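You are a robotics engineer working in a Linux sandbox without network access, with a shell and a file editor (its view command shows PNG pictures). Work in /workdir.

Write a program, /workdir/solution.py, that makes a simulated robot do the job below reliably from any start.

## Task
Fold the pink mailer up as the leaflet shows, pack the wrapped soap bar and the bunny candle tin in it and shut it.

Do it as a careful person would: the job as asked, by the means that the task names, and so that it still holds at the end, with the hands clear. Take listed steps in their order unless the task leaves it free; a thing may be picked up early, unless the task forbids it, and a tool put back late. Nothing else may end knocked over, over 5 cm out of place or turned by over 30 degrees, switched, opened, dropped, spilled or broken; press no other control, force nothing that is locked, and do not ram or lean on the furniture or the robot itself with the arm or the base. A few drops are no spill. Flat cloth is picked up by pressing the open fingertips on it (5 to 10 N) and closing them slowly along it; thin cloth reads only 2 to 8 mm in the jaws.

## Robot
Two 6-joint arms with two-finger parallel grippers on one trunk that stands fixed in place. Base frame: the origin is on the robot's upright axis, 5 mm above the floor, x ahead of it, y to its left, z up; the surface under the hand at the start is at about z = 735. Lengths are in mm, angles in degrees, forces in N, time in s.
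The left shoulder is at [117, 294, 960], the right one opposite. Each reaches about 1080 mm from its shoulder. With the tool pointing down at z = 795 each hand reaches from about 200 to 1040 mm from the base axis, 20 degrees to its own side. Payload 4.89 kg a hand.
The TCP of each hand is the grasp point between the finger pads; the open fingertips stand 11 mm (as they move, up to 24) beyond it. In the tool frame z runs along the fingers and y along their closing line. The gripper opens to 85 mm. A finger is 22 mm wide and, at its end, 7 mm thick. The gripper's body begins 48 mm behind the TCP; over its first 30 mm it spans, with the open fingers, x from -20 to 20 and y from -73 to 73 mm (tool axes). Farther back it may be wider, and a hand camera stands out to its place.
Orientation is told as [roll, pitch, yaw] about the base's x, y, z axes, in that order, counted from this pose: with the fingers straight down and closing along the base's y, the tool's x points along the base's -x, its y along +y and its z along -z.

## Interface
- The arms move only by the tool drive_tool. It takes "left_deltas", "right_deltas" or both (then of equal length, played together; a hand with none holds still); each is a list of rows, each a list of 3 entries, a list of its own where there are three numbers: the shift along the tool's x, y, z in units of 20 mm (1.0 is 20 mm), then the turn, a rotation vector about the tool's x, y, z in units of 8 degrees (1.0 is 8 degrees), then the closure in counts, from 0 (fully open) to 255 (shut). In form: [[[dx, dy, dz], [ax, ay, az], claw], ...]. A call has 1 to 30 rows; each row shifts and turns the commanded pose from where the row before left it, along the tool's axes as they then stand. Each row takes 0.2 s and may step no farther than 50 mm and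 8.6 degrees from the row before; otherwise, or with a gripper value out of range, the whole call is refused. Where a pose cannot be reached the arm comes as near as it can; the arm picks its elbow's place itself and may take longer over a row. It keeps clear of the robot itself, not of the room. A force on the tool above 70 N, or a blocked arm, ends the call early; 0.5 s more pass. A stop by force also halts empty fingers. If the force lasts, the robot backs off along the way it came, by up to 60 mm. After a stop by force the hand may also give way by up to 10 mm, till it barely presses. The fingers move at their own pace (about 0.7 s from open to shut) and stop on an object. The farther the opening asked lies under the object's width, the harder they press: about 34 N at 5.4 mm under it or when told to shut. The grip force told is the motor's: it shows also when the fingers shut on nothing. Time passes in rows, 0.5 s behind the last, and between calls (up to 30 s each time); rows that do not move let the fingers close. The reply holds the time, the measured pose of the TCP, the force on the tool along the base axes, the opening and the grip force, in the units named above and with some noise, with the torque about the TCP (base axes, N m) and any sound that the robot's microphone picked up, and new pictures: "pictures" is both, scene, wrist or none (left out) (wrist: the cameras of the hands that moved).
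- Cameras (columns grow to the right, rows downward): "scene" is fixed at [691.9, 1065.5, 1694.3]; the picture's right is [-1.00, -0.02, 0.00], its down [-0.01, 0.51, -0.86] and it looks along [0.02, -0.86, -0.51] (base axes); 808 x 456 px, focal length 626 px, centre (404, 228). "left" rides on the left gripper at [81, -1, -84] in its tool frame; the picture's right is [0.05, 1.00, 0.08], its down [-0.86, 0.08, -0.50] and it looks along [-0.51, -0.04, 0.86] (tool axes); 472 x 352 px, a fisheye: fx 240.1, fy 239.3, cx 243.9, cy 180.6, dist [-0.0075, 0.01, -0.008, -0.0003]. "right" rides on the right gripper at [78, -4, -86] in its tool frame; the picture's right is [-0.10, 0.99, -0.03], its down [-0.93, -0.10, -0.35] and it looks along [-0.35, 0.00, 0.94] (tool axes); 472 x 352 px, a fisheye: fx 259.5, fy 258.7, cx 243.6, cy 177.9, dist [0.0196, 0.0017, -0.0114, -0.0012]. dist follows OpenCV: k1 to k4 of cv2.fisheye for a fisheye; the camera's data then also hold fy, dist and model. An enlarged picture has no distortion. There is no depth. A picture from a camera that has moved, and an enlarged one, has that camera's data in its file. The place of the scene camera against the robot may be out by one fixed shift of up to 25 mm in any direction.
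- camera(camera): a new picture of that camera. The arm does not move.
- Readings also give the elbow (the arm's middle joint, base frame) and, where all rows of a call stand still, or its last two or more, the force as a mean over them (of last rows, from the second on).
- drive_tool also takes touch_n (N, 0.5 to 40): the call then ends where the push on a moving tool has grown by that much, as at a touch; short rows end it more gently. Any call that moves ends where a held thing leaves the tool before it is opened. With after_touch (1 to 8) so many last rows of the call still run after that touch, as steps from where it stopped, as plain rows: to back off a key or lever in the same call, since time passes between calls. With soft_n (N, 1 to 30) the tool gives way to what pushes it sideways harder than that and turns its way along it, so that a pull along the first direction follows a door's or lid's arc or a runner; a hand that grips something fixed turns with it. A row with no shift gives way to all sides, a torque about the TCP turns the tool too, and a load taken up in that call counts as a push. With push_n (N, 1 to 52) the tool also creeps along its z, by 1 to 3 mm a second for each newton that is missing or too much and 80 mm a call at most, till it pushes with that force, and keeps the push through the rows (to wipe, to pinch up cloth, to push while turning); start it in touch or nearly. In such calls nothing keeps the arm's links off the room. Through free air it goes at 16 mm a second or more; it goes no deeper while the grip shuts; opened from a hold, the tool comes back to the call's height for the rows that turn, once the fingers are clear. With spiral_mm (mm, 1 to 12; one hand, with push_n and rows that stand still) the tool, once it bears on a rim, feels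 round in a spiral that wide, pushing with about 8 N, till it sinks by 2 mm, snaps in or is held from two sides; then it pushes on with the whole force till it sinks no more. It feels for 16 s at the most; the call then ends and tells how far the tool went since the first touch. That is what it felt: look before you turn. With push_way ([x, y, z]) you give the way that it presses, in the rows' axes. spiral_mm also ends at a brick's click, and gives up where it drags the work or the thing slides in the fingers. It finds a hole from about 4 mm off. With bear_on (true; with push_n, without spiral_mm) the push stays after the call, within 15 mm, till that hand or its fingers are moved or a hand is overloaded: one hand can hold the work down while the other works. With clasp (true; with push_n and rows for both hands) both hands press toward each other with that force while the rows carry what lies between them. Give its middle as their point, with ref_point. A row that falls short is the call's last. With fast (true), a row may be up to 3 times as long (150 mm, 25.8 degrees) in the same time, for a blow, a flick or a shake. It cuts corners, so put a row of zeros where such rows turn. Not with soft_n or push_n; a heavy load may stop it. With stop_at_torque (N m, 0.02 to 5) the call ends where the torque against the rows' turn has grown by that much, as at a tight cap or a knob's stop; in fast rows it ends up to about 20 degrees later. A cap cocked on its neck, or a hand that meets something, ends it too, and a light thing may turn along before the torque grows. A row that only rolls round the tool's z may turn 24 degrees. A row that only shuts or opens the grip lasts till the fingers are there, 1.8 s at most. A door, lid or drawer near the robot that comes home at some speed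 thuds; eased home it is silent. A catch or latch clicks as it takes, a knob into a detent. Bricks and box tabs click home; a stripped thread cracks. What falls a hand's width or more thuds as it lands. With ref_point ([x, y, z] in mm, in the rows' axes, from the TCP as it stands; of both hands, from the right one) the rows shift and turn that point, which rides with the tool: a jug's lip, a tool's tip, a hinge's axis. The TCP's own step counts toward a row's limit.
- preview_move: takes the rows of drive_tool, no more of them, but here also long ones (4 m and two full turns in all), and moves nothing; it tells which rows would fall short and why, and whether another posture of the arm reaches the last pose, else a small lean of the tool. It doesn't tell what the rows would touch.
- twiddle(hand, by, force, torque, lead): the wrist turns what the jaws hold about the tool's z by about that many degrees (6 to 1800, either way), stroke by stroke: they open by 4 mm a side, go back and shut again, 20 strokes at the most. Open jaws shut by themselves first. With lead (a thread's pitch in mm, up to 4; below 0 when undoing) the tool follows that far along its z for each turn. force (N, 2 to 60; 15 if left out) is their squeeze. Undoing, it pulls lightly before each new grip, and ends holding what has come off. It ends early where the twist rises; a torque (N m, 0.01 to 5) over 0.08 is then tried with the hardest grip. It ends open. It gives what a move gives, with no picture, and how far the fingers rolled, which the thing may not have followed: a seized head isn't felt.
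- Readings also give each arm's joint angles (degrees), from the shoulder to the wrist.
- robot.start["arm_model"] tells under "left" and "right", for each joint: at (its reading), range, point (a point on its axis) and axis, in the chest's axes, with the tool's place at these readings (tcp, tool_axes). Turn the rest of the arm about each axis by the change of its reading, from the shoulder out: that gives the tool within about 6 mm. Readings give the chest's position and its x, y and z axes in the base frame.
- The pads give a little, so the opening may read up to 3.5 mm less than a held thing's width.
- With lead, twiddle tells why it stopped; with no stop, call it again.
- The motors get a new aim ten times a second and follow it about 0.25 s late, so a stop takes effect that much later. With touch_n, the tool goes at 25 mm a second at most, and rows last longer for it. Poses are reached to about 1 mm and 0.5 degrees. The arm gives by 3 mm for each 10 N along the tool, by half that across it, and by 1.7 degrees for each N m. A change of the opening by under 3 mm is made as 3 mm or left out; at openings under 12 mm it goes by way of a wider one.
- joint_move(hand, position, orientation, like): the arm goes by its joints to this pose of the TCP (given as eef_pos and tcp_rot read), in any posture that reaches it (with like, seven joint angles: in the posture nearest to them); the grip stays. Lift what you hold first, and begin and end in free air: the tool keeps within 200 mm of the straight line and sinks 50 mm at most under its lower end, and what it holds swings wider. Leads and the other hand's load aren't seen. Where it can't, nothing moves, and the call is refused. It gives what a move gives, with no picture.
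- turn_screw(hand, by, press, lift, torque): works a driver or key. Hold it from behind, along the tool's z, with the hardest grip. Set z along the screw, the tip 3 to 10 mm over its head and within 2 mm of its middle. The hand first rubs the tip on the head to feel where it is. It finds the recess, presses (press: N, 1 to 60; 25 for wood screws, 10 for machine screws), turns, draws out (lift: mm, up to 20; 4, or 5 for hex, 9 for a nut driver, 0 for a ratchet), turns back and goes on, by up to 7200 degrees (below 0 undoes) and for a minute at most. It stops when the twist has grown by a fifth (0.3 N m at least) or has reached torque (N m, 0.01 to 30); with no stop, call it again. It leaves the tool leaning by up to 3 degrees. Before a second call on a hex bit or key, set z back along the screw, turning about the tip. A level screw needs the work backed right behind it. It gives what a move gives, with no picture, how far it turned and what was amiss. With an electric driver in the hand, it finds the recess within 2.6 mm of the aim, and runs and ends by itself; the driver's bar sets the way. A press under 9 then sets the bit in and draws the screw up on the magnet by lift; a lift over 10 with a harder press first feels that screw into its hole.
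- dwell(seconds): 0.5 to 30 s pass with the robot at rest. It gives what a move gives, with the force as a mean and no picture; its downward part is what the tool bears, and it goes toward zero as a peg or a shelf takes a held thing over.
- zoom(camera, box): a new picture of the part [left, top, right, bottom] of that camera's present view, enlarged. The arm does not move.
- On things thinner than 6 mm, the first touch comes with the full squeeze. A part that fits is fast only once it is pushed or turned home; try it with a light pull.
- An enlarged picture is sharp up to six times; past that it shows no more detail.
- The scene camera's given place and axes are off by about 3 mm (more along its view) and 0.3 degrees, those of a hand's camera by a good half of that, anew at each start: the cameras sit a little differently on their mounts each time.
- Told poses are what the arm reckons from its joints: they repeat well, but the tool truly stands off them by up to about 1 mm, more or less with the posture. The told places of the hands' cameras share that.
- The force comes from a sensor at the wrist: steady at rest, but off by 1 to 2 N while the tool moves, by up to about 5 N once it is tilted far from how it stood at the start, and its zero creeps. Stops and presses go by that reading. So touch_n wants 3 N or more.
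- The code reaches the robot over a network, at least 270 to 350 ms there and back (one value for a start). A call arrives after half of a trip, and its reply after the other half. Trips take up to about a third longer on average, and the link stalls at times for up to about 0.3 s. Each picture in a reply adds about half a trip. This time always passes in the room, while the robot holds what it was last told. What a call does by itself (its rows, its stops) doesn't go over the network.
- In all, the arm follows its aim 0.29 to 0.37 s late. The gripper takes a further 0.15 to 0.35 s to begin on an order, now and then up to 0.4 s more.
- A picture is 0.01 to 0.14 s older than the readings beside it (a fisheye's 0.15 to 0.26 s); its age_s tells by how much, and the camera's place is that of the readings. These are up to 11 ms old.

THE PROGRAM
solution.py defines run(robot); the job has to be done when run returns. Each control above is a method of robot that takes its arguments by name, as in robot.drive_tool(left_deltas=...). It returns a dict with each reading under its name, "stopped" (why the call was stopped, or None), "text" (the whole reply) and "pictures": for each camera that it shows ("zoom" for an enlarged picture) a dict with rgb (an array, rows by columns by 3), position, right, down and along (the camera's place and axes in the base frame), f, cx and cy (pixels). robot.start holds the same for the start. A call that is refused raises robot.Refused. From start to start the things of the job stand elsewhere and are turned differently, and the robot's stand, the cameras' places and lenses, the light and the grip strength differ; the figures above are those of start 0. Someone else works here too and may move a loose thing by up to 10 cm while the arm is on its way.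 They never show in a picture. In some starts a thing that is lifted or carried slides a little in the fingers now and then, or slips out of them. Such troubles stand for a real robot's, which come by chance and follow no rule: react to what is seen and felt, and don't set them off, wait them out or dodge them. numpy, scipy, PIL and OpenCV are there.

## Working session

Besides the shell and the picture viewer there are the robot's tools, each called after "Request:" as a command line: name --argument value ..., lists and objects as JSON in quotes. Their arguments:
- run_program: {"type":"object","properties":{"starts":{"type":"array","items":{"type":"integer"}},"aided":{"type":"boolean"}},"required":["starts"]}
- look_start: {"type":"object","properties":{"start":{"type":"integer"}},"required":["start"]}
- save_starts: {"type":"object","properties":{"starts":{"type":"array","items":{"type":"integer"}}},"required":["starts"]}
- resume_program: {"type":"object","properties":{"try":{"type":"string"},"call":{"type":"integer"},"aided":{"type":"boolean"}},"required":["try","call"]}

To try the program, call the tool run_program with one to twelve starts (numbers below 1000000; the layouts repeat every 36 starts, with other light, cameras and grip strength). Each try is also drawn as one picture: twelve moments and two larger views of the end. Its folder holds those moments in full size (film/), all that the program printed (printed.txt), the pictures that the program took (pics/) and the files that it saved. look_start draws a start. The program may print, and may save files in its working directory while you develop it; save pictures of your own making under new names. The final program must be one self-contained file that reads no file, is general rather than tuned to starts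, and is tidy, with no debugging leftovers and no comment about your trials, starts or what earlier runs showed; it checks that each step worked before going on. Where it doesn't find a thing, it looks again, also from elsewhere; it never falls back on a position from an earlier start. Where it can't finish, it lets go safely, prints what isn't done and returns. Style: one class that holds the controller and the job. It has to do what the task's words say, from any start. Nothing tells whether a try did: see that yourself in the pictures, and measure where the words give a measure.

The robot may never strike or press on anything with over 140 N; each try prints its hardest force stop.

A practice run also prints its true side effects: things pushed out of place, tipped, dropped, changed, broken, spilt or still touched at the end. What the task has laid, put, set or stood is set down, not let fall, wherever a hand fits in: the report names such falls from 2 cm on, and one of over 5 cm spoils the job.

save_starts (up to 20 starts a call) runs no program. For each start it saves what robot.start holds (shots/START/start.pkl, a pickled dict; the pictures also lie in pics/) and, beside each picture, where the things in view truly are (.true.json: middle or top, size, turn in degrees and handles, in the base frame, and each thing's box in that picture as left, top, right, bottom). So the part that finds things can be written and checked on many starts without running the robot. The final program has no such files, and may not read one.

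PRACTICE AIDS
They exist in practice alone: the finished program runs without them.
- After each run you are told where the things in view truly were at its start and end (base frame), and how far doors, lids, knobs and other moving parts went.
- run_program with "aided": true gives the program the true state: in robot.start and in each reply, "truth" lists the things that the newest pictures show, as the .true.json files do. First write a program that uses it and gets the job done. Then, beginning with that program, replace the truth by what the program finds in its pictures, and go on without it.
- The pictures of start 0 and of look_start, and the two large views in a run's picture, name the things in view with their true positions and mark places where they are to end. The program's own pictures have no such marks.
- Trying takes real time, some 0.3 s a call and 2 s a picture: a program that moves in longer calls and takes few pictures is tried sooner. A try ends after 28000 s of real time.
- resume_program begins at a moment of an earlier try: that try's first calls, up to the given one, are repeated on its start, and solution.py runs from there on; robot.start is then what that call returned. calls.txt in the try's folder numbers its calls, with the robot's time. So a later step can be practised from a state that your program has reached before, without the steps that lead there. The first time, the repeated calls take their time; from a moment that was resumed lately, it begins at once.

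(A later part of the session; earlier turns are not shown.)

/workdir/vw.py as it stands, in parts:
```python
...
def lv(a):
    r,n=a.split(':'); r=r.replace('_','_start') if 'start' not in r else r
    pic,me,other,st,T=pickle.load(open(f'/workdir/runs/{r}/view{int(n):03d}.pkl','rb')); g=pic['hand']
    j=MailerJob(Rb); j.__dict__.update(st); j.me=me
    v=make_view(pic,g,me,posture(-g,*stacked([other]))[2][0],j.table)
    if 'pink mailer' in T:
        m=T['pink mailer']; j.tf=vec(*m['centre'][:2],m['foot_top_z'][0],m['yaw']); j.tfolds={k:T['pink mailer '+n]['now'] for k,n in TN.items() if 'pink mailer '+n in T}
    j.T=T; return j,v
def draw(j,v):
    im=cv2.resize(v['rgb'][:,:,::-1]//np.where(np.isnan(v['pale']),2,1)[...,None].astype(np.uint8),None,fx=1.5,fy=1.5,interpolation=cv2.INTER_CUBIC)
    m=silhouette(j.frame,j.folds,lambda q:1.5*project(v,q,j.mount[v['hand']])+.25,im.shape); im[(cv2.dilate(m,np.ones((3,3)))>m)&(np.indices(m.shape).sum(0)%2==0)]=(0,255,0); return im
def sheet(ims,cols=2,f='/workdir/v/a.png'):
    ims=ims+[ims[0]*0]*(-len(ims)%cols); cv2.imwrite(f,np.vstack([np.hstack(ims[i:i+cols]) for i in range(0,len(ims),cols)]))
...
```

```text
truly, at the end (base frame, mm): pink mailer left wall top middle [554.0, 126.0, 807.0], turned to 94.2 degrees (shut 90.0, open 0.0); pink mailer right wall top middle [558.0, -55.0, 807.0], turned to 92.3 degrees (shut 90.0, open 0.0); pink mailer left lid wing middle [556.0, 116.0, 782.0], turned to 92.7 degrees (shut 90.0, open 0.0); pink mailer right lid wing middle [559.0, -46.0, 782.0], turned to 92.1 degrees (shut 90.0, open 0.0); pink mailer left outer wall middle [554.0, 129.0, 776.0], turned to 89.6 degrees (shut 90.0, open 0.0); pink mailer left inner wall middle [554.0, 122.0, 776.0], turned to 85.2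 degrees (shut 90.0, open 0.0); pink mailer right outer wall middle [558.0, -58.0, 776.0], turned to 89.6 degrees (shut 90.0, open 0.0); pink mailer right inner wall middle [558.0, -51.0, 776.0], turned to 87.0 degrees (shut 90.0, open 0.0); pink mailer lid middle [556.0, 35.0, 805.0], turned to 91.4 degrees (shut 90.0, open 0.0); pink mailer front wall middle [504.0, 34.0, 775.0], turned to 89.2 degrees (shut 90.0, open 0.0); pink mailer back wall middle [607.0, 37.0, 776.0], turned to 91.2 degrees (shut 90.0, open 0.0); striped carousel roof middle [622.0, 469.0, 765.0], turned -63.0 degrees
truly, parts that move: pink mailer right lid wing turns from 90 (shut) to 0 (open) degrees: 0 at the start, -0.1 to 162.1 on the way, 92.1 at the end; pink mailer right back ear turns from 90 (shut) to 0 (open) degrees: 0 at the start, -49 to 155.3 on the way, 89.5 at the end; pink mailer lid turns from 90 (shut) to 0 (open) degrees: -0 at the start, -3.3 to 91.5 on the way, 91.4 at the end; pink mailer right wall top turns from 90 (shut) to 0 (open) degrees: -0 at the start, -0.8 to 94.8 on the way, 92.3 at the end; pink mailer right inner wall turns from 90 (shut) to 0 (open) degrees: -0 at the start, -0 to 131.3 on the way, 87 at the end; pink mailer right outer wall turns from 90 (shut) to 0 (open) degrees: -0 at the start, -0 to 90.5 on the way, 89.6 at the end; pink mailer tuck flap turns from 90 (shut) to 0 (open) degrees: -0 at the start, -0 to 115 on the way, 88.2 at the end; pink mailer back wall turns from 90 (shut) to 0 (open) degrees: -0 at the start, -0 to 153.9 on the way, 91.2 at the end
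The mailer is packed and shut.

start 1133: the program ran to its end; ended at 847 s after 319 calls; force stops 0; side effects: none; picture: runs/074_start1133/film.png
truly, at the start (base frame, mm): pink mailer middle [752.0, -99.0, 748.0], turned 16.0 degrees; wrapped soap bar middle [865.0, -448.0, 756.0], turned 116.0 degrees; pink mailer inside top [751.0, -95.0, 749.0], turned 16.0 degrees; bunny candle tin middle [1039.0, 91.0, 756.0], turned -164.0 degrees; pink mailer tuck flap middle [684.0, 133.0, 748.0], turned to -0.0 degrees (shut 90.0, open 0.0); pink mailer lid middle [706.0, 59.0, 748.0], turned to -0.0 degrees (shut 90.0, open 0.0); pink mailer left lid wing middle [605.0, 29.0, 748.0], turned to 0.0 degrees (shut 90.0, open 0.0); pink mailer right lid wing middle [807.0, 88.0, 748.0], turned to 0.0 degrees (shut 90.0, open 0.0); striped carousel roof middle [837.0, 375.0, 770.0], turned -99.0 degrees; pink mailer back wall middle [729.0, -19.0, 748.0], turned to -0.0 degrees (shut 90.0, open 0.0); pink mailer left back ear middle [621.0, -52.0, 748.0], turned to 0.0 degrees (shut 90.0, open 0.0); pink mailer right back ear middle [837.0, 10.0, 748.0], turned to 0.0 degrees (shut 90.0, open 0.0); flowered carousel column middle [732.0, 514.0, 801.0], turned -52.0 degrees; pink mailer left front ear middle [667.0, -209.0, 748.0], turned to -0.0 degrees (shut 90.0, open 0.0); pink mailer left inner wall middle [566.0, -154.0, 748.0], turned to -0.0 degrees (shut 90.0, open 0.0); pink mailer left wall top middle [598.0, -144.0, 748.0], turned to -0.0 degrees (shut 90.0, open 0.0)
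truly, at the end (base frame, mm): pink mailer right wall top middle [560.0, -126.0, 811.0], turned to 92.3 degrees (shut 90.0, open 0.0); pink mailer left wall top middle [565.0, 54.0, 811.0], turned to 93.2 degrees (shut 90.0, open 0.0); pink mailer right lid wing middle [562.0, -117.0, 786.0], turned to 92.8 degrees (shut 90.0, open 0.0); pink mailer left lid wing middle [567.0, 45.0, 786.0], turned to 92.4 degrees (shut 90.0, open 0.0); pink mailer right outer wall middle [560.0, -129.0, 780.0], turned to 89.6 degrees (shut 90.0, open 0.0); pink mailer left outer wall middle [565.0, 58.0, 780.0], turned to 89.6 degrees (shut 90.0, open 0.0); pink mailer right inner wall middle [560.0, -122.0, 780.0], turned to 87.1 degrees (shut 90.0, open 0.0); pink mailer left inner wall middle [565.0, 50.0, 780.0], turned to 86.1 degrees (shut 90.0, open 0.0); pink mailer lid middle [563.0, -36.0, 809.0], turned to 91.4 degrees (shut 90.0, open 0.0); pink mailer front wall middle [511.0, -34.0, 779.0], turned to 89.2 degrees (shut 90.0, open 0.0); pink mailer back wall middle [614.0, -37.0, 779.0], turned to 91.2 degrees (shut 90.0, open 0.0)
truly, parts that move: pink mailer tuck flap turns from 90 (shut) to 0 (open) degrees: -0 at the start, -0 to 115.8 on the way, 88.1 at the end; pink mailer lid turns from 90 (shut) to 0 (open) degrees: -0 at the start, -2.7 to 91.5 on the way, 91.4 at the end; pink mailer left lid wing turns from 90 (shut) to 0 (open) degrees: 0 at the start, 0 to 162.5 on the way, 92.4 at the end; pink mailer right lid wing turns from 90 (shut) to 0 (open) degrees: 0 at the start, 0 to 163.5 on the way, 92.8 at the end; pink mailer back wall turns from 90 (shut) to 0 (open) degrees: -0 at the start, -0 to 152.4 on the way, 91.2 at the end; pink mailer left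 back ear turns from 90 (shut) to 0 (open) degrees: 0 at the start, -43.8 to 157.1 on the way, 89.5 at the end; pink mailer right back ear turns from 90 (shut) to 0 (open) degrees: 0 at the start, -43.8 to 155.8 on the way, 89.5 at the end; pink mailer left front ear turns from 90 (shut) to 0 (open) degrees: -0 at the start, -38 to 158.5 on the way, 89.4 at the end
The mailer is packed and shut.

start 1134: the program ran to its end; ended at 838 s after 307 calls; force stops 0; side effects: none; picture: runs/074_start1134/film.png
truly, at the start (base frame, mm): pink mailer middle [699.0, -204.0, 744.0], turned 120.0 degrees; wrapped soap bar middle [740.0, -633.0, 753.0], turned 106.0 degrees; pink mailer inside top [696.0, -206.0, 746.0], turned 120.0 degrees; bunny candle tin middle [890.0, -58.0, 751.0], turned -103.0 degrees; pink mailer tuck flap middle [489.0, -325.0, 744.0], turned to -0.0 degrees (shut 90.0, open 0.0); pink mailer right inner wall middle [603.0, -36.0, 744.0], turned to -0.0 degrees (shut 90.0, open 0.0); pink mailer right wall top middle [620.0, -66.0, 744.0], turned to -0.0 degrees (shut 90.0, open 0.0); pink mailer right outer wall middle [637.0, -96.0, 744.0], turned to -0.0 degrees (shut 90.0, open 0.0); pink mailer left lid wing middle [609.0, -377.0, 744.0], turned to 0.0 degrees (shut 90.0, open 0.0); pink mailer right back ear middle [573.0, -147.0, 744.0], turned to 0.0 degrees (shut 90.0, open 0.0); pink mailer lid middle [557.0, -286.0, 744.0], turned to -0.0 degrees (shut 90.0, open 0.0); pink mailer right front ear middle [714.0, -66.0, 744.0], turned to -0.0 degrees (shut 90.0, open 0.0); pink mailer right lid wing middle [504.0, -195.0, 744.0], turned to 0.0 degrees (shut 90.0, open 0.0); pink mailer left back ear middle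 [685.0, -342.0, 744.0], turned to 0.0 degrees (shut 90.0, open 0.0); pink mailer back wall middle [627.0, -246.0, 744.0], turned to -0.0 degrees (shut 90.0, open 0.0); pink mailer front wall middle [771.0, -163.0, 744.0], turned to 0.0 degrees (shut 90.0, open 0.0)
truly, at the end (base frame, mm): pink mailer right wall top middle [559.0, -246.0, 807.0], turned to 92.1 degrees (shut 90.0, open 0.0); pink mailer left wall top middle [562.0, -66.0, 807.0], turned to 93.5 degrees (shut 90.0, open 0.0); pink mailer right lid wing middle [561.0, -237.0, 782.0], turned to 92.5 degrees (shut 90.0, open 0.0); pink mailer left lid wing middle [563.0, -75.0, 782.0], turned to 92.8 degrees (shut 90.0, open 0.0); pink mailer right outer wall middle [559.0, -250.0, 776.0], turned to 89.6 degrees (shut 90.0, open 0.0); pink mailer left outer wall middle [562.0, -63.0, 776.0], turned to 89.6 degrees (shut 90.0, open 0.0); pink mailer right inner wall middle [559.0, -242.0, 776.0], turned to 87.3 degrees (shut 90.0, open 0.0); pink mailer left inner wall middle [562.0, -70.0, 776.0], turned to 85.9 degrees (shut 90.0, open 0.0); pink mailer lid middle [561.0, -156.0, 805.0], turned to 91.4 degrees (shut 90.0, open 0.0); pink mailer front wall middle [509.0, -155.0, 776.0], turned to 89.2 degrees (shut 90.0, open 0.0); pink mailer back wall middle [611.0, -157.0, 776.0], turned to 91.2 degrees (shut 90.0, open 0.0)
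truly, parts that move: pink mailer tuck flap turns from 90 (shut) to 0 (open) degrees: -0 at the start, -0 to 115.6 on the way, 88.2 at the end; pink mailer right inner wall turns from 90 (shut) to 0 (open) degrees: -0 at the start, -0 to 131.7 on the way, 87.3 at the end; pink mailer right wall top turns from 90 (shut) to 0 (open) degrees: -0 at the start, -0.8 to 94.9 on the way, 92.1 at the end; pink mailer right outer wall turns from 90 (shut) to 0 (open) degrees: -0 at the start, -0.1 to 90.5 on the way, 89.6 at the end; pink mailer left lid wing turns from 90 (shut) to 0 (open) degrees: 0 at the start, 0 to 161.5 on the way, 92.8 at the end; pink mailer right back ear turns from 90 (shut) to 0 (open) degrees: 0 at the start, -40.9 to 155.6 on the way, 89.5 at the end; pink mailer lid turns from 90 (shut) to 0 (open) degrees: -0 at the start, -6.6 to 91.5 on the way, 91.4 at the end; pink mailer right front ear turns from 90 (shut) to 0 (open) degrees: -0 at the start, -34.9 to 160.1 on the way, 89.4 at the end
The mailer is packed and shut.

start 1135: the program ran to its end; ended at 401 s after 157 calls; force stops 0; side effects: none; picture: runs/074_start1135/film.png
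truly, at the start (base frame, mm): pink mailer middle [640.0, -447.0, 749.0], turned 58.0 degrees; wrapped soap bar middle [705.0, -681.0, 759.0], turned 6.0 degrees; pink mailer inside top [636.0, -445.0, 750.0], turned 58.0 degrees; bunny candle tin middle [691.0, -198.0, 756.0], turned 23.0 degrees; pink mailer left back ear middle [511.0, -500.0, 749.0], turned to 0.0 degrees (shut 90.0, open 0.0); pink mailer left wall top middle [555.0, -583.0, 749.0], turned to -0.0 degrees (shut 90.0, open 0.0); pink mailer left outer wall middle [573.0, -553.0, 749.0], turned to -0.0 degrees (shut 90.0, open 0.0); pink mailer left inner wall middle [537.0, -612.0, 749.0], turned to -0.0 degrees (shut 90.0, open 0.0); pink mailer left lid wing middle [445.0, -449.0, 749.0], turned to 0.0 degrees (shut 90.0, open 0.0); pink mailer back wall middle [569.0, -403.0, 749.0], turned to -0.0 degrees (shut 90.0, open 0.0); pink mailer left front ear middle [649.0, -586.0, 749.0], turned to -0.0 degrees (shut 90.0, open 0.0); pink mailer lid middle [500.0, -360.0, 749.0], turned to -0.0 degrees (shut 90.0, open 0.0); pink mailer front wall middle [710.0, -491.0, 749.0], turned to 0.0 degrees (shut 90.0, open 0.0); pink mailer tuck flap middle [434.0, -319.0, 749.0], turned to -0.0 degrees (shut 90.0, open 0.0); pink mailer right back ear middle [630.0, -309.0, 749.0], turned to 0.0 degrees (shut 90.0, open 0.0); pink mailer right lid wing middle [556.0, -271.0, 749.0], turned to 0.0 degrees (shut 90.0, open 0.0)
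truly, at the end (base frame, mm): pink mailer middle [639.0, -448.0, 749.0], turned 58.0 degrees; wrapped soap bar middle [705.0, -681.0, 759.0], turned 6.0 degrees; pink mailer inside top [636.0, -445.0, 750.0], turned 58.0 degrees; bunny candle tin middle [691.0, -198.0, 756.0], turned 23.0 degrees; pink mailer front wall middle [682.0, -474.0, 780.0], turned to 92.7 degrees (shut 90.0, open 0.0); pink mailer left front ear middle [633.0, -573.0, 779.0], turned to -28.7 degrees (shut 90.0, open 0.0); pink mailer lid middle [500.0, -360.0, 749.0], turned to 0.1 degrees (shut 90.0, open 0.0); pink mailer right front ear middle [749.0, -387.0, 779.0], turned to -28.7 degrees (shut 90.0, open 0.0); pink mailer back wall middle [569.0, -403.0, 749.0], turned to -0.0 degrees (shut 90.0, open 0.0); pink mailer tuck flap middle [434.0, -319.0, 749.0], turned to -0.0 degrees (shut 90.0, open 0.0); pink mailer right lid wing middle [556.0, -271.0, 749.0], turned to 0.1 degrees (shut 90.0, open 0.0); pink mailer left lid wing middle [444.0, -449.0, 749.0], turned to 0.2 degrees (shut 90.0, open 0.0); pink mailer right back ear middle [630.0, -309.0, 749.0], turned to 0.1 degrees (shut 90.0, open 0.0); pink mailer left back ear middle [511.0, -500.0, 749.0], turned to 0.3 degrees (shut 90.0, open 0.0); pink mailer left outer wall middle [573.0, -554.0, 749.0], turned to 0.0 degrees (shut 90.0, open 0.0); pink mailer left wall top middle [555.0, -583.0, 749.0], turned to -0.0 degrees (shut 90.0, open 0.0)
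truly, parts that move: pink mailer left back ear turns from 90 (shut) to 0 (open) degrees: 0 at the start, 0 to 0.3 on the way, 0.3 at the end; pink mailer left wall top turns from 90 (shut) to 0 (open) degrees: -0 at the start, -0 to -0 on the way, -0 at the end; pink mailer left outer wall turns from 90 (shut) to 0 (open) degrees: -0 at the start, -0 to 0.4 on the way, 0 at the end; pink mailer left inner wall turns from 90 (shut) to 0 (open) degrees: -0 at the start, -0 to -0 on the way, -0 at the end; pink mailer left lid wing turns from 90 (shut) to 0 (open) degrees: 0 at the start, 0 to 0.2 on the way, 0.2 at the end; pink mailer back wall turns from 90 (shut) to 0 (open) degrees: -0 at the start, -0 to 0.7 on the way, -0 at the end; pink mailer left front ear turns from 90 (shut) to 0 (open) degrees: -0 at the start, -52.7 to -0 on the way, -28.7 at the end; pink mailer lid turns from 90 (shut) to 0 (open) degrees: -0 at the start, -0 to 0.1 on the way, 0.1 at the end
Could not fold the front wall up: the fold front stands at 51 degrees.
Could not fold the front wall up: the fold front stands at 51 degrees.
Could not fold the front wall up: the fold front stands at 54 degrees.
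Could not fold the front wall up: the fold front stands at 51 degrees.
Could not fold the front wall up: the fold front stands at 54 degrees.
Could not fold the front wall up: the fold front stands at 54 degrees.
Not done: fold the front wall up, move the mailer to a free spot, measure the mailer's place, curl the tuck flap, fold the back wall up, fold the right ears in, fold the left ears in, roll the right side wall in, roll the left side wall in, pack the soap, make room for the tin, pack the tin, fold the lid's right wing, fold the lid's left wing, shut the lid.
```

```bash
cd /workdir && ls runs/074_start1135/pics | head -30 | tr '\n' ' '; echo; ls runs/074_start1128/pics | grep png | tail -32 | tr '\n' ' '; cat vw.py; RETRY=3 ./mk
```

```text
000_left.json 000_left.png 000_right.json 000_right.png 000_scene.json 000_scene.png 001_right.json 001_right.png 002_left.json 002_left.png 004_right.json 004_right.png 005_left.json 005_left.png 008_right.json 008_right.png 009_left.json 009_left.png 020_right.json 020_right.png 034_right.json 034_right.png 039_right.json 039_right.png 041_left.json 041_left.png 044_right.json 044_right.png 045_left.json 045_left.png 
326_right.png 328_right.png 329_left.png 335_right.png 340_right.png 341_left.png 343_right.png 344_left.png 349_right.png 362_right.png 363_left.png 365_right.png 366_left.png 371_left.png 384_right.png 385_left.png 390_right.png 396_right.png 397_left.png 402_right.png 407_right.png 408_left.png 413_right.png 418_right.png 419_left.png 425_right.png 429_right.png 430_left.png 435_right.png 440_right.png 441_left.png 446_right.png # vw.py out run:call ... : pictures with the truth outline (green) and paleness
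import pickle,glob,sys,os
exec(''.join(open(f).read() for f in sorted(glob.glob('/workdir/src/[a-f]*.py'))))
np.set_printoptions(precision=1,suppress=True,linewidth=200)
TN={'front':'front wall','back':'back wall','lid':'lid','tuck':'tuck flap'}
for g in HANDS: TN.update({(k,g):NAME[g]+' '+v for k,v in {'front ear':'front ear','back ear':'back ear','outer':'outer wall','rim':'wall top','inner':'inner wall','wing':'lid wing'}.items()})
class Rb: start=pickle.load(open('/workdir/shots/4/start.pkl','rb'))
def lv(a):
    r,n=a.split(':'); r=r.replace('_','_start') if 'start' not in r else r
    pic,me,other,st,T=pickle.load(open(f'/workdir/runs/{r}/view{int(n):03d}.pkl','rb')); g=pic['hand']
    j=MailerJob(Rb); j.__dict__.update(st); j.me=me
    v=make_view(pic,g,me,posture(-g,*stacked([other]))[2][0],j.table)
    if 'pink mailer' in T:
        m=T['pink mailer']; j.tf=vec(*m['centre'][:2],m['foot_top_z'][0],m['yaw']); j.tfolds={k:T['pink mailer '+n]['now'] for k,n in TN.items() if 'pink mailer '+n in T}
    j.T=T; return j,v
def draw(j,v):
    im=cv2.resize(v['rgb'][:,:,::-1]//np.where(np.isnan(v['pale']),2,1)[...,None].astype(np.uint8),None,fx=1.5,fy=1.5,interpolation=cv2.INTER_CUBIC)
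    m=silhouette(j.frame,j.folds,lambda q:1.5*project(v,q,j.mount[v['hand']])+.25,im.shape); im[(cv2.dilate(m,np.ones((3,3)))>m)&(np.indices(m.shape).sum(0)%2==0)]=(0,255,0); return im
def sheet(ims,cols=2,f='/workdir/v/a.png'):
    ims=ims+[ims[0]*0]*(-len(ims)%cols); cv2.imwrite(f,np.vstack([np.hstack(ims[i:i+cols]) for i in range(0,len(ims),cols)]))
if __name__=='__main__': sheet([draw(*lv(a)) for a in sys.argv[1:]])
```

Request:
run_program --starts '[1128,1135]' --aided true

```text
start 1128: the program ran to its end; ended at 864 s after 328 calls; force stops 0; side effects: gift mailer left side is still touched; gift mailer left roll is still touched; picture: runs/075_start1128/film.png
truly, at the start (base frame, mm): pink mailer middle [721.0, -72.0, 750.0], turned -155.0 degrees; wrapped soap bar middle [572.0, 195.0, 758.0], turned 110.0 degrees; pink mailer inside top [722.0, -75.0, 751.0], turned -155.0 degrees; bunny candle tin middle [955.0, -301.0, 757.0], turned 164.0 degrees; pink mailer right lid wing middle [693.0, -265.0, 750.0], turned to 0.0 degrees (shut 90.0, open 0.0); pink mailer right back ear middle [652.0, -192.0, 750.0], turned to 0.0 degrees (shut 90.0, open 0.0); pink mailer right front ear middle [584.0, -44.0, 750.0], turned to -0.0 degrees (shut 90.0, open 0.0); pink mailer lid middle [789.0, -221.0, 750.0], turned to -0.0 degrees (shut 90.0, open 0.0); pink mailer front wall middle [686.0, 4.0, 750.0], turned to 0.0 degrees (shut 90.0, open 0.0); pink mailer tuck flap middle [821.0, -292.0, 750.0], turned to -0.0 degrees (shut 90.0, open 0.0); pink mailer right wall top middle [575.0, -138.0, 750.0], turned to -0.0 degrees (shut 90.0, open 0.0); pink mailer right inner wall middle [544.0, -152.0, 750.0], turned to -0.0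 degrees (shut 90.0, open 0.0); pink mailer right outer wall middle [607.0, -123.0, 750.0], turned to -0.0 degrees (shut 90.0, open 0.0); pink mailer back wall middle [755.0, -147.0, 750.0], turned to -0.0 degrees (shut 90.0, open 0.0); pink mailer left front ear middle [789.0, 49.0, 750.0], turned to -0.0 degrees (shut 90.0, open 0.0); pink mailer left lid wing middle [884.0, -177.0, 750.0], turned to 0.0 degrees (shut 90.0, open 0.0)
truly, at the end (base frame, mm): pink mailer middle [494.0, 4.0, 750.0], turned -87.0 degrees; wrapped soap bar middle [499.0, -32.0, 761.0], turned 2.0 degrees; pink mailer inside top [498.0, 4.0, 751.0], turned -87.0 degrees; bunny candle tin middle [496.0, 39.0, 760.0], turned 166.0 degrees; pink mailer left wall top middle [490.0, 93.0, 813.0], turned to 93.6 degrees (shut 90.0, open 0.0); pink mailer left outer wall middle [490.0, 97.0, 782.0], turned to 90.4 degrees (shut 90.0, open 0.0); pink mailer left inner wall middle [490.0, 90.0, 782.0], turned to 85.7 degrees (shut 90.0, open 0.0); pink mailer left lid wing middle [521.0, 86.0, 864.0], turned to 93.4 degrees (shut 90.0, open 0.0); pink mailer front wall middle [442.0, 2.0, 781.0], turned to 89.7 degrees (shut 90.0, open 0.0); pink mailer lid middle [548.0, 7.0, 863.0], turned to -1.3 degrees (shut 90.0, open 0.0); pink mailer back wall middle [546.0, 6.0, 782.0], turned to 89.4 degrees (shut 90.0, open 0.0); pink mailer tuck flap middle [534.0, 6.0, 936.0], turned to 34.6 degrees (shut 90.0, open 0.0); pink mailer right lid wing middle [528.0, -75.0, 864.0], turned to 92.7 degrees (shut 90.0, open 0.0); pink mailer right wall top middle [498.0, -86.0, 813.0], turned to 93.1 degrees (shut 90.0, open 0.0); pink mailer right inner wall middle [498.0, -82.0, 782.0], turned to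 86.3 degrees (shut 90.0, open 0.0); pink mailer right outer wall middle [498.0, -89.0, 782.0], turned to 89.6 degrees (shut 90.0, open 0.0)
truly, parts that move: pink mailer right lid wing turns from 90 (shut) to 0 (open) degrees: 0 at the start, -0.2 to 162.6 on the way, 92.7 at the end; pink mailer right back ear turns from 90 (shut) to 0 (open) degrees: 0 at the start, -31.8 to 158.3 on the way, 89.4 at the end; pink mailer right front ear turns from 90 (shut) to 0 (open) degrees: -0 at the start, -36.8 to 158.7 on the way, 89.4 at the end; pink mailer lid turns from 90 (shut) to 0 (open) degrees: -0 at the start, -2.7 to 10.6 on the way, -1.3 at the end; pink mailer front wall turns from 90 (shut) to 0 (open) degrees: 0 at the start, 0 to 150.9 on the way, 89.7 at the end; pink mailer tuck flap turns from 90 (shut) to 0 (open) degrees: -0 at the start, -0 to 72.7 on the way, 34.6 at the end; pink mailer right wall top turns from 90 (shut) to 0 (open) degrees: -0 at the start, -0.8 to 94.9 on the way, 93.1 at the end; pink mailer right inner wall turns from 90 (shut) to 0 (open) degrees: -0 at the start, -0 to 130.3 on the way, 86.3 at the end
Could not shut the lid: the mailer has shifted.
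Could not shut the lid: the mailer has shifted.
Could not shut the lid: the mailer has shifted.

start 1135: the program ran to its end; ended at 258 s after 101 calls; force stops 0; side effects: gift mailer back is still touched; picture: runs/075_start1135/film.png
truly, at the start (base frame, mm): pink mailer middle [640.0, -447.0, 749.0], turned 58.0 degrees; wrapped soap bar middle [705.0, -681.0, 759.0], turned 6.0 degrees; pink mailer inside top [636.0, -445.0, 750.0], turned 58.0 degrees; bunny candle tin middle [691.0, -198.0, 756.0], turned 23.0 degrees; pink mailer left back ear middle [511.0, -500.0, 749.0], turned to 0.0 degrees (shut 90.0, open 0.0); pink mailer left wall top middle [555.0, -583.0, 749.0], turned to -0.0 degrees (shut 90.0, open 0.0); pink mailer left outer wall middle [573.0, -553.0, 749.0], turned to -0.0 degrees (shut 90.0, open 0.0); pink mailer left inner wall middle [537.0, -612.0, 749.0], turned to -0.0 degrees (shut 90.0, open 0.0); pink mailer left lid wing middle [445.0, -449.0, 749.0], turned to 0.0 degrees (shut 90.0, open 0.0); pink mailer back wall middle [569.0, -403.0, 749.0], turned to -0.0 degrees (shut 90.0, open 0.0); pink mailer left front ear middle [649.0, -586.0, 749.0], turned to -0.0 degrees (shut 90.0, open 0.0); pink mailer lid middle [500.0, -360.0, 749.0], turned to -0.0 degrees (shut 90.0, open 0.0); pink mailer front wall middle [710.0, -491.0, 749.0], turned to 0.0 degrees (shut 90.0, open 0.0); pink mailer tuck flap middle [434.0, -319.0, 749.0], turned to -0.0 degrees (shut 90.0, open 0.0); pink mailer right back ear middle [630.0, -309.0, 749.0], turned to 0.0 degrees (shut 90.0, open 0.0); pink mailer right lid wing middle [556.0, -271.0, 749.0], turned to 0.0 degrees (shut 90.0, open 0.0)
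truly, at the end (base frame, mm): pink mailer middle [639.0, -448.0, 749.0], turned 58.0 degrees; wrapped soap bar middle [705.0, -681.0, 759.0], turned 6.0 degrees; pink mailer inside top [636.0, -445.0, 750.0], turned 58.0 degrees; bunny candle tin middle [691.0, -198.0, 756.0], turned 23.0 degrees; pink mailer back wall middle [569.0, -403.0, 749.0], turned to -0.0 degrees (shut 90.0, open 0.0); pink mailer lid middle [500.0, -360.0, 749.0], turned to 0.1 degrees (shut 90.0, open 0.0); pink mailer left back ear middle [511.0, -500.0, 749.0], turned to 0.2 degrees (shut 90.0, open 0.0); pink mailer left lid wing middle [444.0, -449.0, 749.0], turned to 0.2 degrees (shut 90.0, open 0.0); pink mailer right back ear middle [630.0, -309.0, 749.0], turned to 0.1 degrees (shut 90.0, open 0.0); pink mailer left outer wall middle [573.0, -554.0, 749.0], turned to 0.0 degrees (shut 90.0, open 0.0); pink mailer right lid wing middle [556.0, -271.0, 749.0], turned to 0.1 degrees (shut 90.0, open 0.0); pink mailer front wall middle [682.0, -474.0, 780.0], turned to 92.6 degrees (shut 90.0, open 0.0); pink mailer tuck flap middle [434.0, -319.0, 749.0], turned to -0.0 degrees (shut 90.0, open 0.0); pink mailer left wall top middle [555.0, -583.0, 749.0], turned to -0.0 degrees (shut 90.0, open 0.0); pink mailer right outer wall middle [706.0, -342.0, 749.0], turned to 0.0 degrees (shut 90.0, open 0.0); pink mailer left front ear middle [633.0, -573.0, 779.0], turned to -28.4 degrees (shut 90.0, open 0.0)
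truly, parts that move: pink mailer left back ear turns from 90 (shut) to 0 (open) degrees: 0 at the start, 0 to 0.2 on the way, 0.2 at the end; pink mailer left wall top turns from 90 (shut) to 0 (open) degrees: -0 at the start, -0 to -0 on the way, -0 at the end; pink mailer left outer wall turns from 90 (shut) to 0 (open) degrees: -0 at the start, -0 to 0.4 on the way, 0 at the end; pink mailer left inner wall turns from 90 (shut) to 0 (open) degrees: -0 at the start, -0 to -0 on the way, -0 at the end; pink mailer left lid wing turns from 90 (shut) to 0 (open) degrees: 0 at the start, 0 to 0.2 on the way, 0.2 at the end; pink mailer back wall turns from 90 (shut) to 0 (open) degrees: -0 at the start, -0 to 0.2 on the way, -0 at the end; pink mailer left front ear turns from 90 (shut) to 0 (open) degrees: -0 at the start, -52.3 to -0 on the way, -28.4 at the end; pink mailer lid turns from 90 (shut) to 0 (open) degrees: -0 at the start, -0 to 0.1 on the way, 0.1 at the end
Could not fold the front wall up: the fold front stands at 51 degrees.
Could not fold the front wall up: the fold front stands at 51 degrees.
Could not fold the front wall up: the fold front stands at 54 degrees.
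```

```bash
cd /workdir && ./L 1135 0 "fit|scan|FAIL|^==" | head -24; ./L 1128 12 "fit|scan|FAIL|^==" | cut -c1-150; ls runs/075_start1135 | grep view | tr '\n' ' '
```

```text
## /workdir/runs/075_start1135
== 0 find the things #0 call 0 t0 cpu0 [700. 0. 740. 0.]
 fit#8 n6 q0.95 | P@[-0.1 -3. 0.1] y-0.1 t0
== 1 fold the front wall up #0 call 8 t8 cpu3 [637.6 -445.3 748.9 58.1]
 scan ft 0
 fit#15 n1 q1.00 | P@[0.6 0.4 3.8] y-0.4 t0
 scan ft 51
 fit#25 n1 q0.70 | P@[-0.3 1.5 1.9] y-0.4 t0 fw=90 lfe=-22
FAIL 1 RuntimeError('the fold front stands at 51 degrees')
== 1 fold the front wall up #1 call 28 t68 cpu4 [641.4 -448.5 747.1 58.4]
 fit#36 n6 q0.74 | P@[-0.9 -1.7 1.9] y-0.1 t0 rfe=-22
 scan ft 51
 fit#43 n1 q0.70 | P@[-0.1 0.5 3.7] y-0.3 t0 fw=90 lfe=-22
 scan ft 51
 fit#50 n1 q0.68 | P@[-0.3 1.3 2.3] y-0.4 t0 fw=92 lfe=-24
FAIL 1 RuntimeError('the fold front stands at 51 degrees')
== 1 fold the front wall up #2 call 53 t133 cpu8 [641.2 -448.5 746.7 58.4]
 fit#61 n6 q0.76 | P@[-1. -1.3 2.3] y-0.1 t0 rfe=-24
 scan ft 51
 fit#69 n1 q0.66 | P@[-0.3 0.3 3.8] y-0.4 t0 fw=92 lfe=-24
 scan ft 54
 fit#76 n1 q0.69 | P@[0.8 1.2 2.2] y-0.4 t0 fw=92 lfe=-27
FAIL 1 RuntimeError('the fold front stands at 54 degrees')
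== 1 fold the front wall up #3 call 79 t200 cpu11 [640.6 -449.3 746.8 58.4]
## /workdir/runs/075_start1128
== 12 pack the tin #0 call 230 t633 cpu21 [492.8 4.3 748.5 -87.3]
 scan ld 0
 fit#247 n2 q0.93 ld:-1 | P@[-0.2 -0.8 1.5] y0.3 t0 bw=89 fw=90 lbe=89 lfe=89 liw=86 low=90 lwt=94 rwt=93 tf=35
== 13 fold the lid's right wing #0 call 247 t681 cpu22 [493.8 3.9 748.5 -87.3]
 scan ld -0.7318583614379146
 fit#250 n2 q0.92 ld:-1 | P@[0. -0.4 1.5] y0.4 t0 lbe=89 lfe=89 liw=86 low=90 lwt=94 riw=86 row=90 rwt=93 tf=35
 scan ld 0
 fit#255 n1 q0.80 ld:-0 | P@[0.7 -0.4 1.5] y0.3 t0 bw=89 fw=90 lbe=90 lfe=90 liw=86 low=90 lwt=94 rwt=93 tf=35
 scan ld -2.0843450580670435
 scan rw 93
 fit#269 n2 q0.91 ld:-2 | P@[0.6 -1.2 1.5] y0.3 t0 lbe=89 lfe=89 liw=86 low=90 lwt=94 riw=86 rlw=93 row=90 rwt=93 tf=35
== 14 fold the lid's left wing #0 call 269 t739 cpu25 [494.1 4.6 748.5 -87.3]
 scan ld -2.0498780342713943
 fit#272 n2 q0.92 ld:-2 | P@[0.6 -1.2 1.5] y0.2 t0 lbe=89 lfe=89 liw=86 low=90 lwt=94 riw=86 rlw=93 row=90 rwt=93 tf=35
 scan ld -1.9804816668068697
 fit#277 n1 q0.98 ld:-2 | P@[-0.2 -0.3 1.5] y0.3 t0 bw=89 fw=90 lfe=89 liw=86 lwt=94 riw=86 rlw=93 row=90 rwt=93 tf=35
 scan ld -1.8815025136477757
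 scan lw 96
 fit#291 n2 q0.91 ld:-2 | P@[0.8 -0.5 1.5] y0.4 t0 lbe=89 lfe=89 liw=86 llw=93 low=90 lwt=94 riw=86 rlw=93 row=90 rwt=93 tf=35
== 15 shut the lid #0 call 291 t794 cpu27 [494.5 4.8 748.5 -87.4]
 scan ld 1.2152372075925182
 fit#296 n1 q0.66 ld:1 | P@[25.8 -3.9 1.5] y-0.6 t0 bw=89 fw=90 lbe=90 lfe=90 liw=86 llw=93 low=90 lwt=94 rlw=93 rwt=93 tf=35
FAIL 15 RuntimeError('the mailer has shifted')
 scan ld -1.9149059114001217
 scan tk 36
 fit#302 n2 q0.92 ld:-2 | P@[0.8 -0.5 1.5] y0.4 t0 lbe=89 lfe=89 liw=86 llw=93 low=90 lwt=94 riw=86 rlw=93 row=90 rwt=93 tf=35
== 15 shut the lid #1 call 302 t813 cpu28 [494.4 4.9 748.5 -87.4]
 scan ld 1.60005864144386
 fit#307 n1 q0.67 ld:1 | P@[20.3 -3.4 1.5] y-0.8 t0 bw=89 fw=90 lbe=90 lfe=90 liw=86 llw=93 low=90 lwt=94 rlw=93 rwt=93 tf=35
FAIL 15 RuntimeError('the mailer has shifted')
 scan ld -1.8490882899616867
 scan tk 36
 fit#312 n2 q0.91 ld:-2 | P@[0.9 -0.6 1.5] y0.4 t0 lbe=89 lfe=89 liw=86 llw=93 low=90 lwt=94 riw=86 rlw=93 row=90 rwt=93 tf=35
== 15 shut the lid #2 call 312 t832 cpu30 [494.5 4.9 748.5 -87.4]
 scan ld 1.3066277483309974
 fit#317 n1 q0.68 ld:1 | P@[21.6 -3.5 1.5] y-0.7 t0 bw=89 fw=90 lbe=90 lfe=90 liw=86 llw=93 low=90 lwt=94 rlw=93 rwt=93 tf=35
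FAIL 15 RuntimeError('the mailer has shifted')
 scan ld -1.8370787584492263
 scan tk 36
 fit#323 n2 q0.91 ld:-2 | P@[0.6 -0.5 1.5] y0.5 t0 lbe=89 lfe=89 liw=86 llw=93 low=90 lwt=94 riw=86 rlw=93 row=90 rwt=93 tf=35
== 15 shut the lid #3 call 323 t852 cpu31 [494.5 4.6 748.5 -87.5]
 scan ld 0.9897091220693324
 fit#328 n1 q0.70 ld:1 | P@[20.6 -2.8 1.5] y-0.5 t0 bw=89 fw=90 lbe=90 lfe=90 liw=86 llw=93 low=90 lwt=94 rlw=93 rwt=93 tf=35
FAIL 15 RuntimeError('the mailer has shifted')
view001.pkl view002.pkl view004.pkl view005.pkl view007.pkl view008.pkl view015.pkl view025.pkl view029.pkl view030.pkl view032.pkl view033.pkl view035.pkl view036.pkl view043.pkl view050.pkl view054.pkl view055.pkl view057.pkl view058.pkl view060.pkl view061.pkl view069.pkl view076.pkl view080.pkl view081.pkl view083.pkl view084.pkl view086.pkl view087.pkl view094.pkl view101.pkl 
```

```bash
cd /workdir && cat > t32.py <<'EOF'
exec(open('/workdir/vw.py').read().split("if __name__")[0])
ims=[]
for a in sys.argv[1:]:
    j,v=lv(a); ims.append(draw(j,v))
    c=np.nan_to_num(np.clip(v['card'],0,1),nan=.5); ims.append(cv2.resize(np.dstack([(c*255).astype(np.uint8)]*3),None,fx=1.5,fy=1.5))
sheet(ims)
EOF
python3 t32.py 075_1135:25 075_1128:296; sed -n 75,200p src/b_model.py
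```

```text
    for name, (R, t) in panel_frames(frame, folds).items():
        corners = PANELS[name][3]
        steps = np.linspace(0, 1, 4, endpoint=False)[:, None]
        ring = (corners[:, None] + steps * (np.roll(corners, -1, 0) - corners)[:, None]).reshape(-1, 2)
        for z in np.linspace(-CARD / 2, CARD / 2, 4):
            pixels = to_pixels(ring @ R[:, :2].T + t + z * R[:, 2])
            cv2.fillPoly(mask, [np.round(pixels * 16).astype(np.int32)], 1, shift=4)
    return mask


# ---------------------------------------------------------------- pictures

def project(view, points, mount=np.zeros(6)):
    """Pixels of base-frame points; mount corrects the camera's place and turn, in the tool's axes."""
    axes = turn(*view["tool"] @ mount[3:]) @ np.column_stack([view["right"], view["down"], view["along"]])
    x, y, z = np.moveaxis((points - view["position"] - view["tool"] @ mount[:3]) @ axes, -1, 0)
    if view.get("model") == "fisheye":
        r = np.hypot(x, y) + 1e-9
        angle = np.minimum(np.arctan2(r, z), 1.4)
        scale = angle * np.polyval([*view["dist"][::-1], 1], angle ** 2) / r
    else:
        scale = 1 / np.maximum(z, 1)
    return np.stack([view["cx"] + view["f"] * scale * x,
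                     view["cy"] + view.get("fy", view["f"]) * scale * y], -1)


def sample(image, pixels):
    """Values of a float image at an array (rows, columns, 2) of pixels; NaN outside it."""
    return cv2.remap(image, pixels.astype(np.float32), None, cv2.INTER_LINEAR, borderValue=(np.nan,) * 4)


def make_view(picture, g, pose, other_arm, table):
    """Adds layers to a hand's picture; they are NaN on the robot.

    colour: log colours. pale: 0 on wood, 1 on white things and on lit card.
    card: like pale, but 1 on card in the shade too, and NaN on the room's floor in front of the table.
    Two more have no NaN. white: higher on white things than on card. cut: high on the card's thin white edges.
    """
    rgb = cv2.GaussianBlur(picture["rgb"].astype(np.float32), (0, 0), 0.7)
    black = (rgb[..., 0] < 0.33 * np.percentile(rgb[..., 0], 70)) & (rgb[..., 0] < 1.5 * rgb[..., 1] + 8)
    hidden = ndimage.binary_opening(black, np.ones((4, 4))).astype(np.uint8)
    p, R, opening = pose
    view = dict(picture, hand=g, tool=R)
    for side in (-1, 1):
        finger = np.array([(x, side * (opening / 2 + y), tip_length(opening) - z)
                           for x in (-12, 12) for y, z in ((-1, -1), (9, -1), (14, 7), (32, 50), (-1, 50))])
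        cv2.fillConvexPoly(hidden, cv2.convexHull(project(view, p + finger @ R.T).astype(np.int32)), 1)
    for ball, radius in zip(other_arm, BALL_RADII):
        sight = ball - view["position"]
        if sight @ view["along"] > 0.3 * norm(sight):
            cv2.circle(hidden, project(view, ball).astype(int).tolist(), int(view["f"] * radius / norm(sight)), 1, -1)
    colour = np.log(rgb + 6)
    view["white"] = 1.2 * colour[..., 1] - colour[..., 0]
    colour[ndimage.binary_dilation(hidden, iterations=4)] = np.nan
    red, yellow = colour[..., 0] - colour[..., 1], colour[..., 1] - colour[..., 2]
    white = min(np.nanpercentile(yellow, 2), 0.08)
    wood = np.median(np.append(yellow[yellow > white + 0.13], white + 0.25))
    pale = ((wood - yellow) / (wood - white)).astype(np.float32)
    bright = colour[..., 1] > np.median(np.append(colour[pale < 0.3, 1], 5)) - 0.35
    reddest_wood = np.percentile(np.append(red[(pale < 0.3) & bright], 0.3), 90)
    shaded = ((red - 0.96 * reddest_wood - 0.68 * yellow + 0.3 * wood + 0.095) / 0.15).astype(np.float32)
    card = np.maximum(pale, np.minimum(shaded, 1))
    if table is not None:
        ring = [(min(5, 1500 * cos(a)), 500 + 1500 * sin(a), 0) for a in range(0, 360, 2)]
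        cv2.fillPoly(card, [project(view, located(table, ring)).astype(np.int32)], np.nan)
    return dict(view, colour=colour, pale=pale, card=card,
                cut=np.clip(5 * ndimage.black_tophat(np.nan_to_num(red), 9) - 0.15, 0, 0.6))


def plane_grid(middle, half, step):
    """Level grid of points round middle: rows go along y and columns along x."""
    x, y = np.meshgrid(*(np.arange(-h, h + 0.1, step) for h in np.broadcast_to(half, 2)))
    return np.asarray(middle, float) + np.dstack([x, y, 0 * x])


def mean_of_known(layers, fill):
    """Mean over the first axis of what is not NaN."""
    count = np.isfinite(layers).sum(0)
    return np.where(count, np.nansum(layers, 0) / np.maximum(count, 1), fill).astype(np.float32)


def match_edges(view, mount, frame, folds, reach):
    """Pairs the mailer's predicted outline with the card's edge in the picture, up to reach mm away.

    Returns the indices of the edge samples that found a partner, the partners' pixels, the outward
    normals scaled to mm a pixel, and how many samples should have been in sight.
    """
    points = folded(frame, folds, EDGE_PANEL, EDGE_POINT)
    pixels = project(view, points, mount)
    way = project(view, folded(frame, folds, EDGE_PANEL, EDGE_POINT + EDGE_WAY), mount) - pixels
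    normal = way[:, ::-1] * (1, -1) / (norm(way)[:, None] + 1e-9)
    mask = silhouette(frame, folds, lambda q: 4 * project(view, q, mount), 4 * np.array(view["pale"].shape))
    cover = sample(mask.astype(np.float32), 4 * (pixels[:, None] + vec(-4, -0.5, 0.5, 4)[:, None] * normal[:, None]))
    ahead = (cover[:, 2] + cover[:, 3] < 0.5) & (cover[:, 0] > 0.5)
    behind = (cover[:, 0] + cover[:, 1] < 0.5) & (cover[:, 3] > 0.5)
    normal[behind] *= -1
    index = np.flatnonzero(ahead | behind)
    if not len(index):
        return index, pixels[:0], normal[:0], 0
    pixels, normal = pixels[index], normal[index]
    scale = norm(points[index] - view["position"]) / view["f"]
    along = np.arange(-40, 40.1, 0.5)
    profile = sample(view["card"], pixels[:, None] + along[:, None] * normal[:, None])
    kernel = np.r_[np.ones(7), 0, -np.ones(7)] / 7
    step = ndimage.correlate1d(np.clip(profile, -0.1, 1.1), kernel, axis=1)
    in_sight = np.isfinite(step[:, len(along) // 2])
    away = np.abs(along) * scale[:, None] / (reach + 1.5 * scale[:, None])
    step = np.nan_to_num(step) * (away < 1) * (1 - 0.3 * away)
    best = np.clip(step.argmax(1), 8, len(along) - 9)
    found = in_sight & (step.max(1) > 0.25)
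    near = np.take_along_axis(profile, best[:, None] + np.arange(-8, 9), 1)
    inside, outside = near[:, :4].mean(1, keepdims=True), near[:, -4:].mean(1, keepdims=True)
    share = np.clip((near[:, 4:-4] - outside) / np.maximum(inside - outside, 0.1), 0.15, 0.85)
    offset = along[best] + (share - 0.5).sum(1) * 0.5 / 0.7
    found &= np.isfinite(offset)
    partners = pixels + offset[:, None] * normal
    return index[found], partners[found], (normal * scale[:, None])[found], in_sight.sum()


def sharp_steps(layer):
    """What is left of a layer above each row's ground level when gentle slopes, such as glare, are taken out."""
    slope = np.gradient(cv2.GaussianBlur(layer, (0, 0), 1), axis=1)
    steps = np.cumsum(np.where(np.abs(slope) > 0.01, slope, 0), 1)
    return steps - np.percentile(steps, 10, axis=1, keepdims=True)
```

View /workdir/v/a.png

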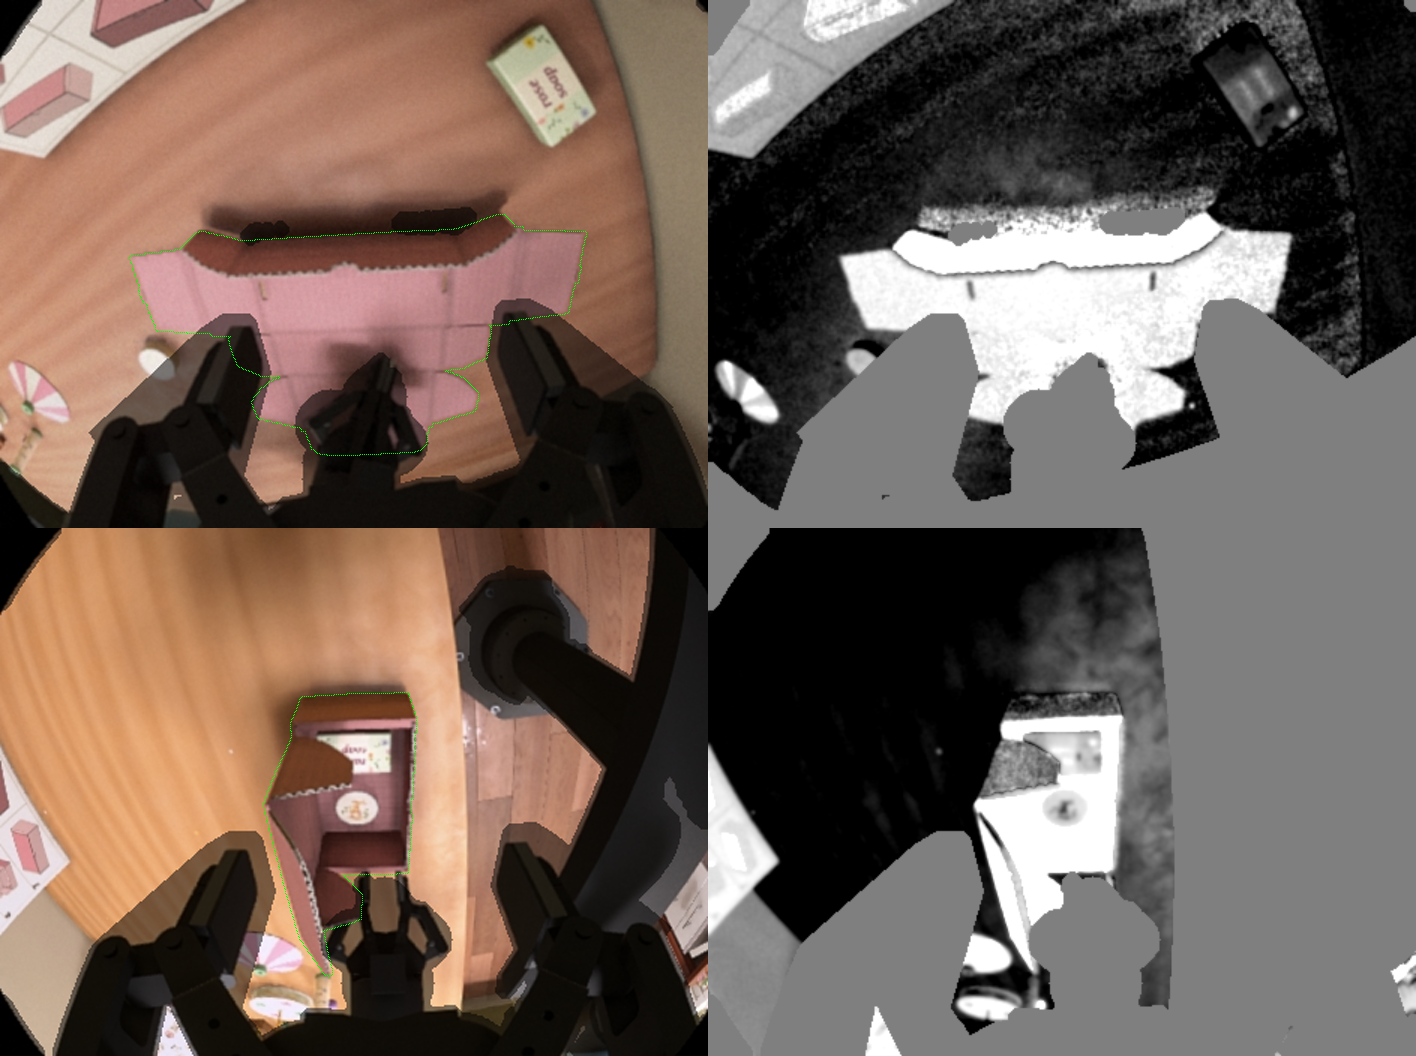

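```bash
cd /workdir && cat t5.py; nproc; ls runs/0[5-7]*/view*.pkl | wc -l; ls -d runs/0[5-7]*/log.txt | sed 's/.*start//; s/\/.*//' | sort -un | wc -l; grep -l "col.pkl" t*.py
```

```text
# t5.py run... : replay look() on the saved views, against the truth
exec(open('/workdir/vw.py').read().split("if __name__")[0])
from multiprocessing import Pool
import time
def short(n): return n[0]+n[-1] if isinstance(n,str) else 'lr'[n[1]>0]+''.join(w[0] for w in n[0].split())
def groups(r):
    N=sorted(int(f[-7:-4]) for f in glob.glob(f'/workdir/runs/{r.replace("_","_start")}/view*.pkl')); G=[]
    for n in N:
        if n<12: continue
        if G and G[-1][-1]==n-1: G[-1].append(n)
        else: G.append([n])
    return G
def one(a):
    r,G,prev=a; cv2.setNumThreads(1)
    JV=[lv(f'{r}:{n}') for n in G]; j=JV[-1][0]; V=[v for _,v in JV]
    if len(G)==1 and norm(j.local(j.me[0],V[0]['hand'])-LOOKOUT[0])>30 and 'tuck' in j.folds: return None,None
    old=lv(f'{r}:{prev}')[0].folds if prev else j.folds
    moved=[n for n in j.folds if abs(j.folds[n]-old.get(n,0))>30 and n[0] not in('rim','inner') and not(n=='tuck' and j.folds[n]>80)]
    for n in j.folds:
        if n not in moved and old.get(n)==j.folds[n] and n in j.tfolds: j.folds[n]=j.tfolds[n]+np.random.randn()*2
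    j.springy&={"front","back"} if "front" in j.springy else {"lid"}
    if "front" in j.folds and "front" not in j.springy: j.folds["front"]=90
    j.frame=j.frame+vec(*eval(os.environ.get('D','0,0,0,0')))
    it=iter(V); j.photo=lambda g:next(it); Q=[]; f=j.fit
    j.fit=lambda *a,**k:(Q.append(f(*a,**k)),Q[-1])[1]; t=time.process_time()
    try: j.look(G,*moved); e=''
    except RuntimeError as x: e='LOST'
    d=j.local(j.tf[:3])
    return f'{r}:{G[0]} n{len(G)} q{Q[-1]:.2f}{"*"*(len(Q)>2)} e{d[0]:.1f},{d[1]:.1f},{wrap(j.tf[3]-j.frame[3]):.1f} {e} '+' '.join('%s%s:%.0f/%.0f'%('>'*(n in moved),short(n),j.folds[n],j.tfolds.get(n,999)) for n in j.folds if n in moved or abs(j.folds[n]-j.tfolds.get(n,999))>5),[draw(j,v)[:,150:570] for v in V]
if __name__=='__main__':
    A=[]
    for r in sys.argv[1:]:
        r,*only=r.split(':'); G=groups(r); A+=[(r,g,G[i-1][0] if i else 0) for i,g in enumerate(G) if not only or str(g[0]) in only]
    ims=[]
    with Pool(os.cpu_count()) as P:
        for s,im in P.imap(one,A):
            if s: print(s); ims+=im
    if len(ims)<9: sheet(ims,min(4,len(ims)))
2
2712
43
t8.py
t9.py
```

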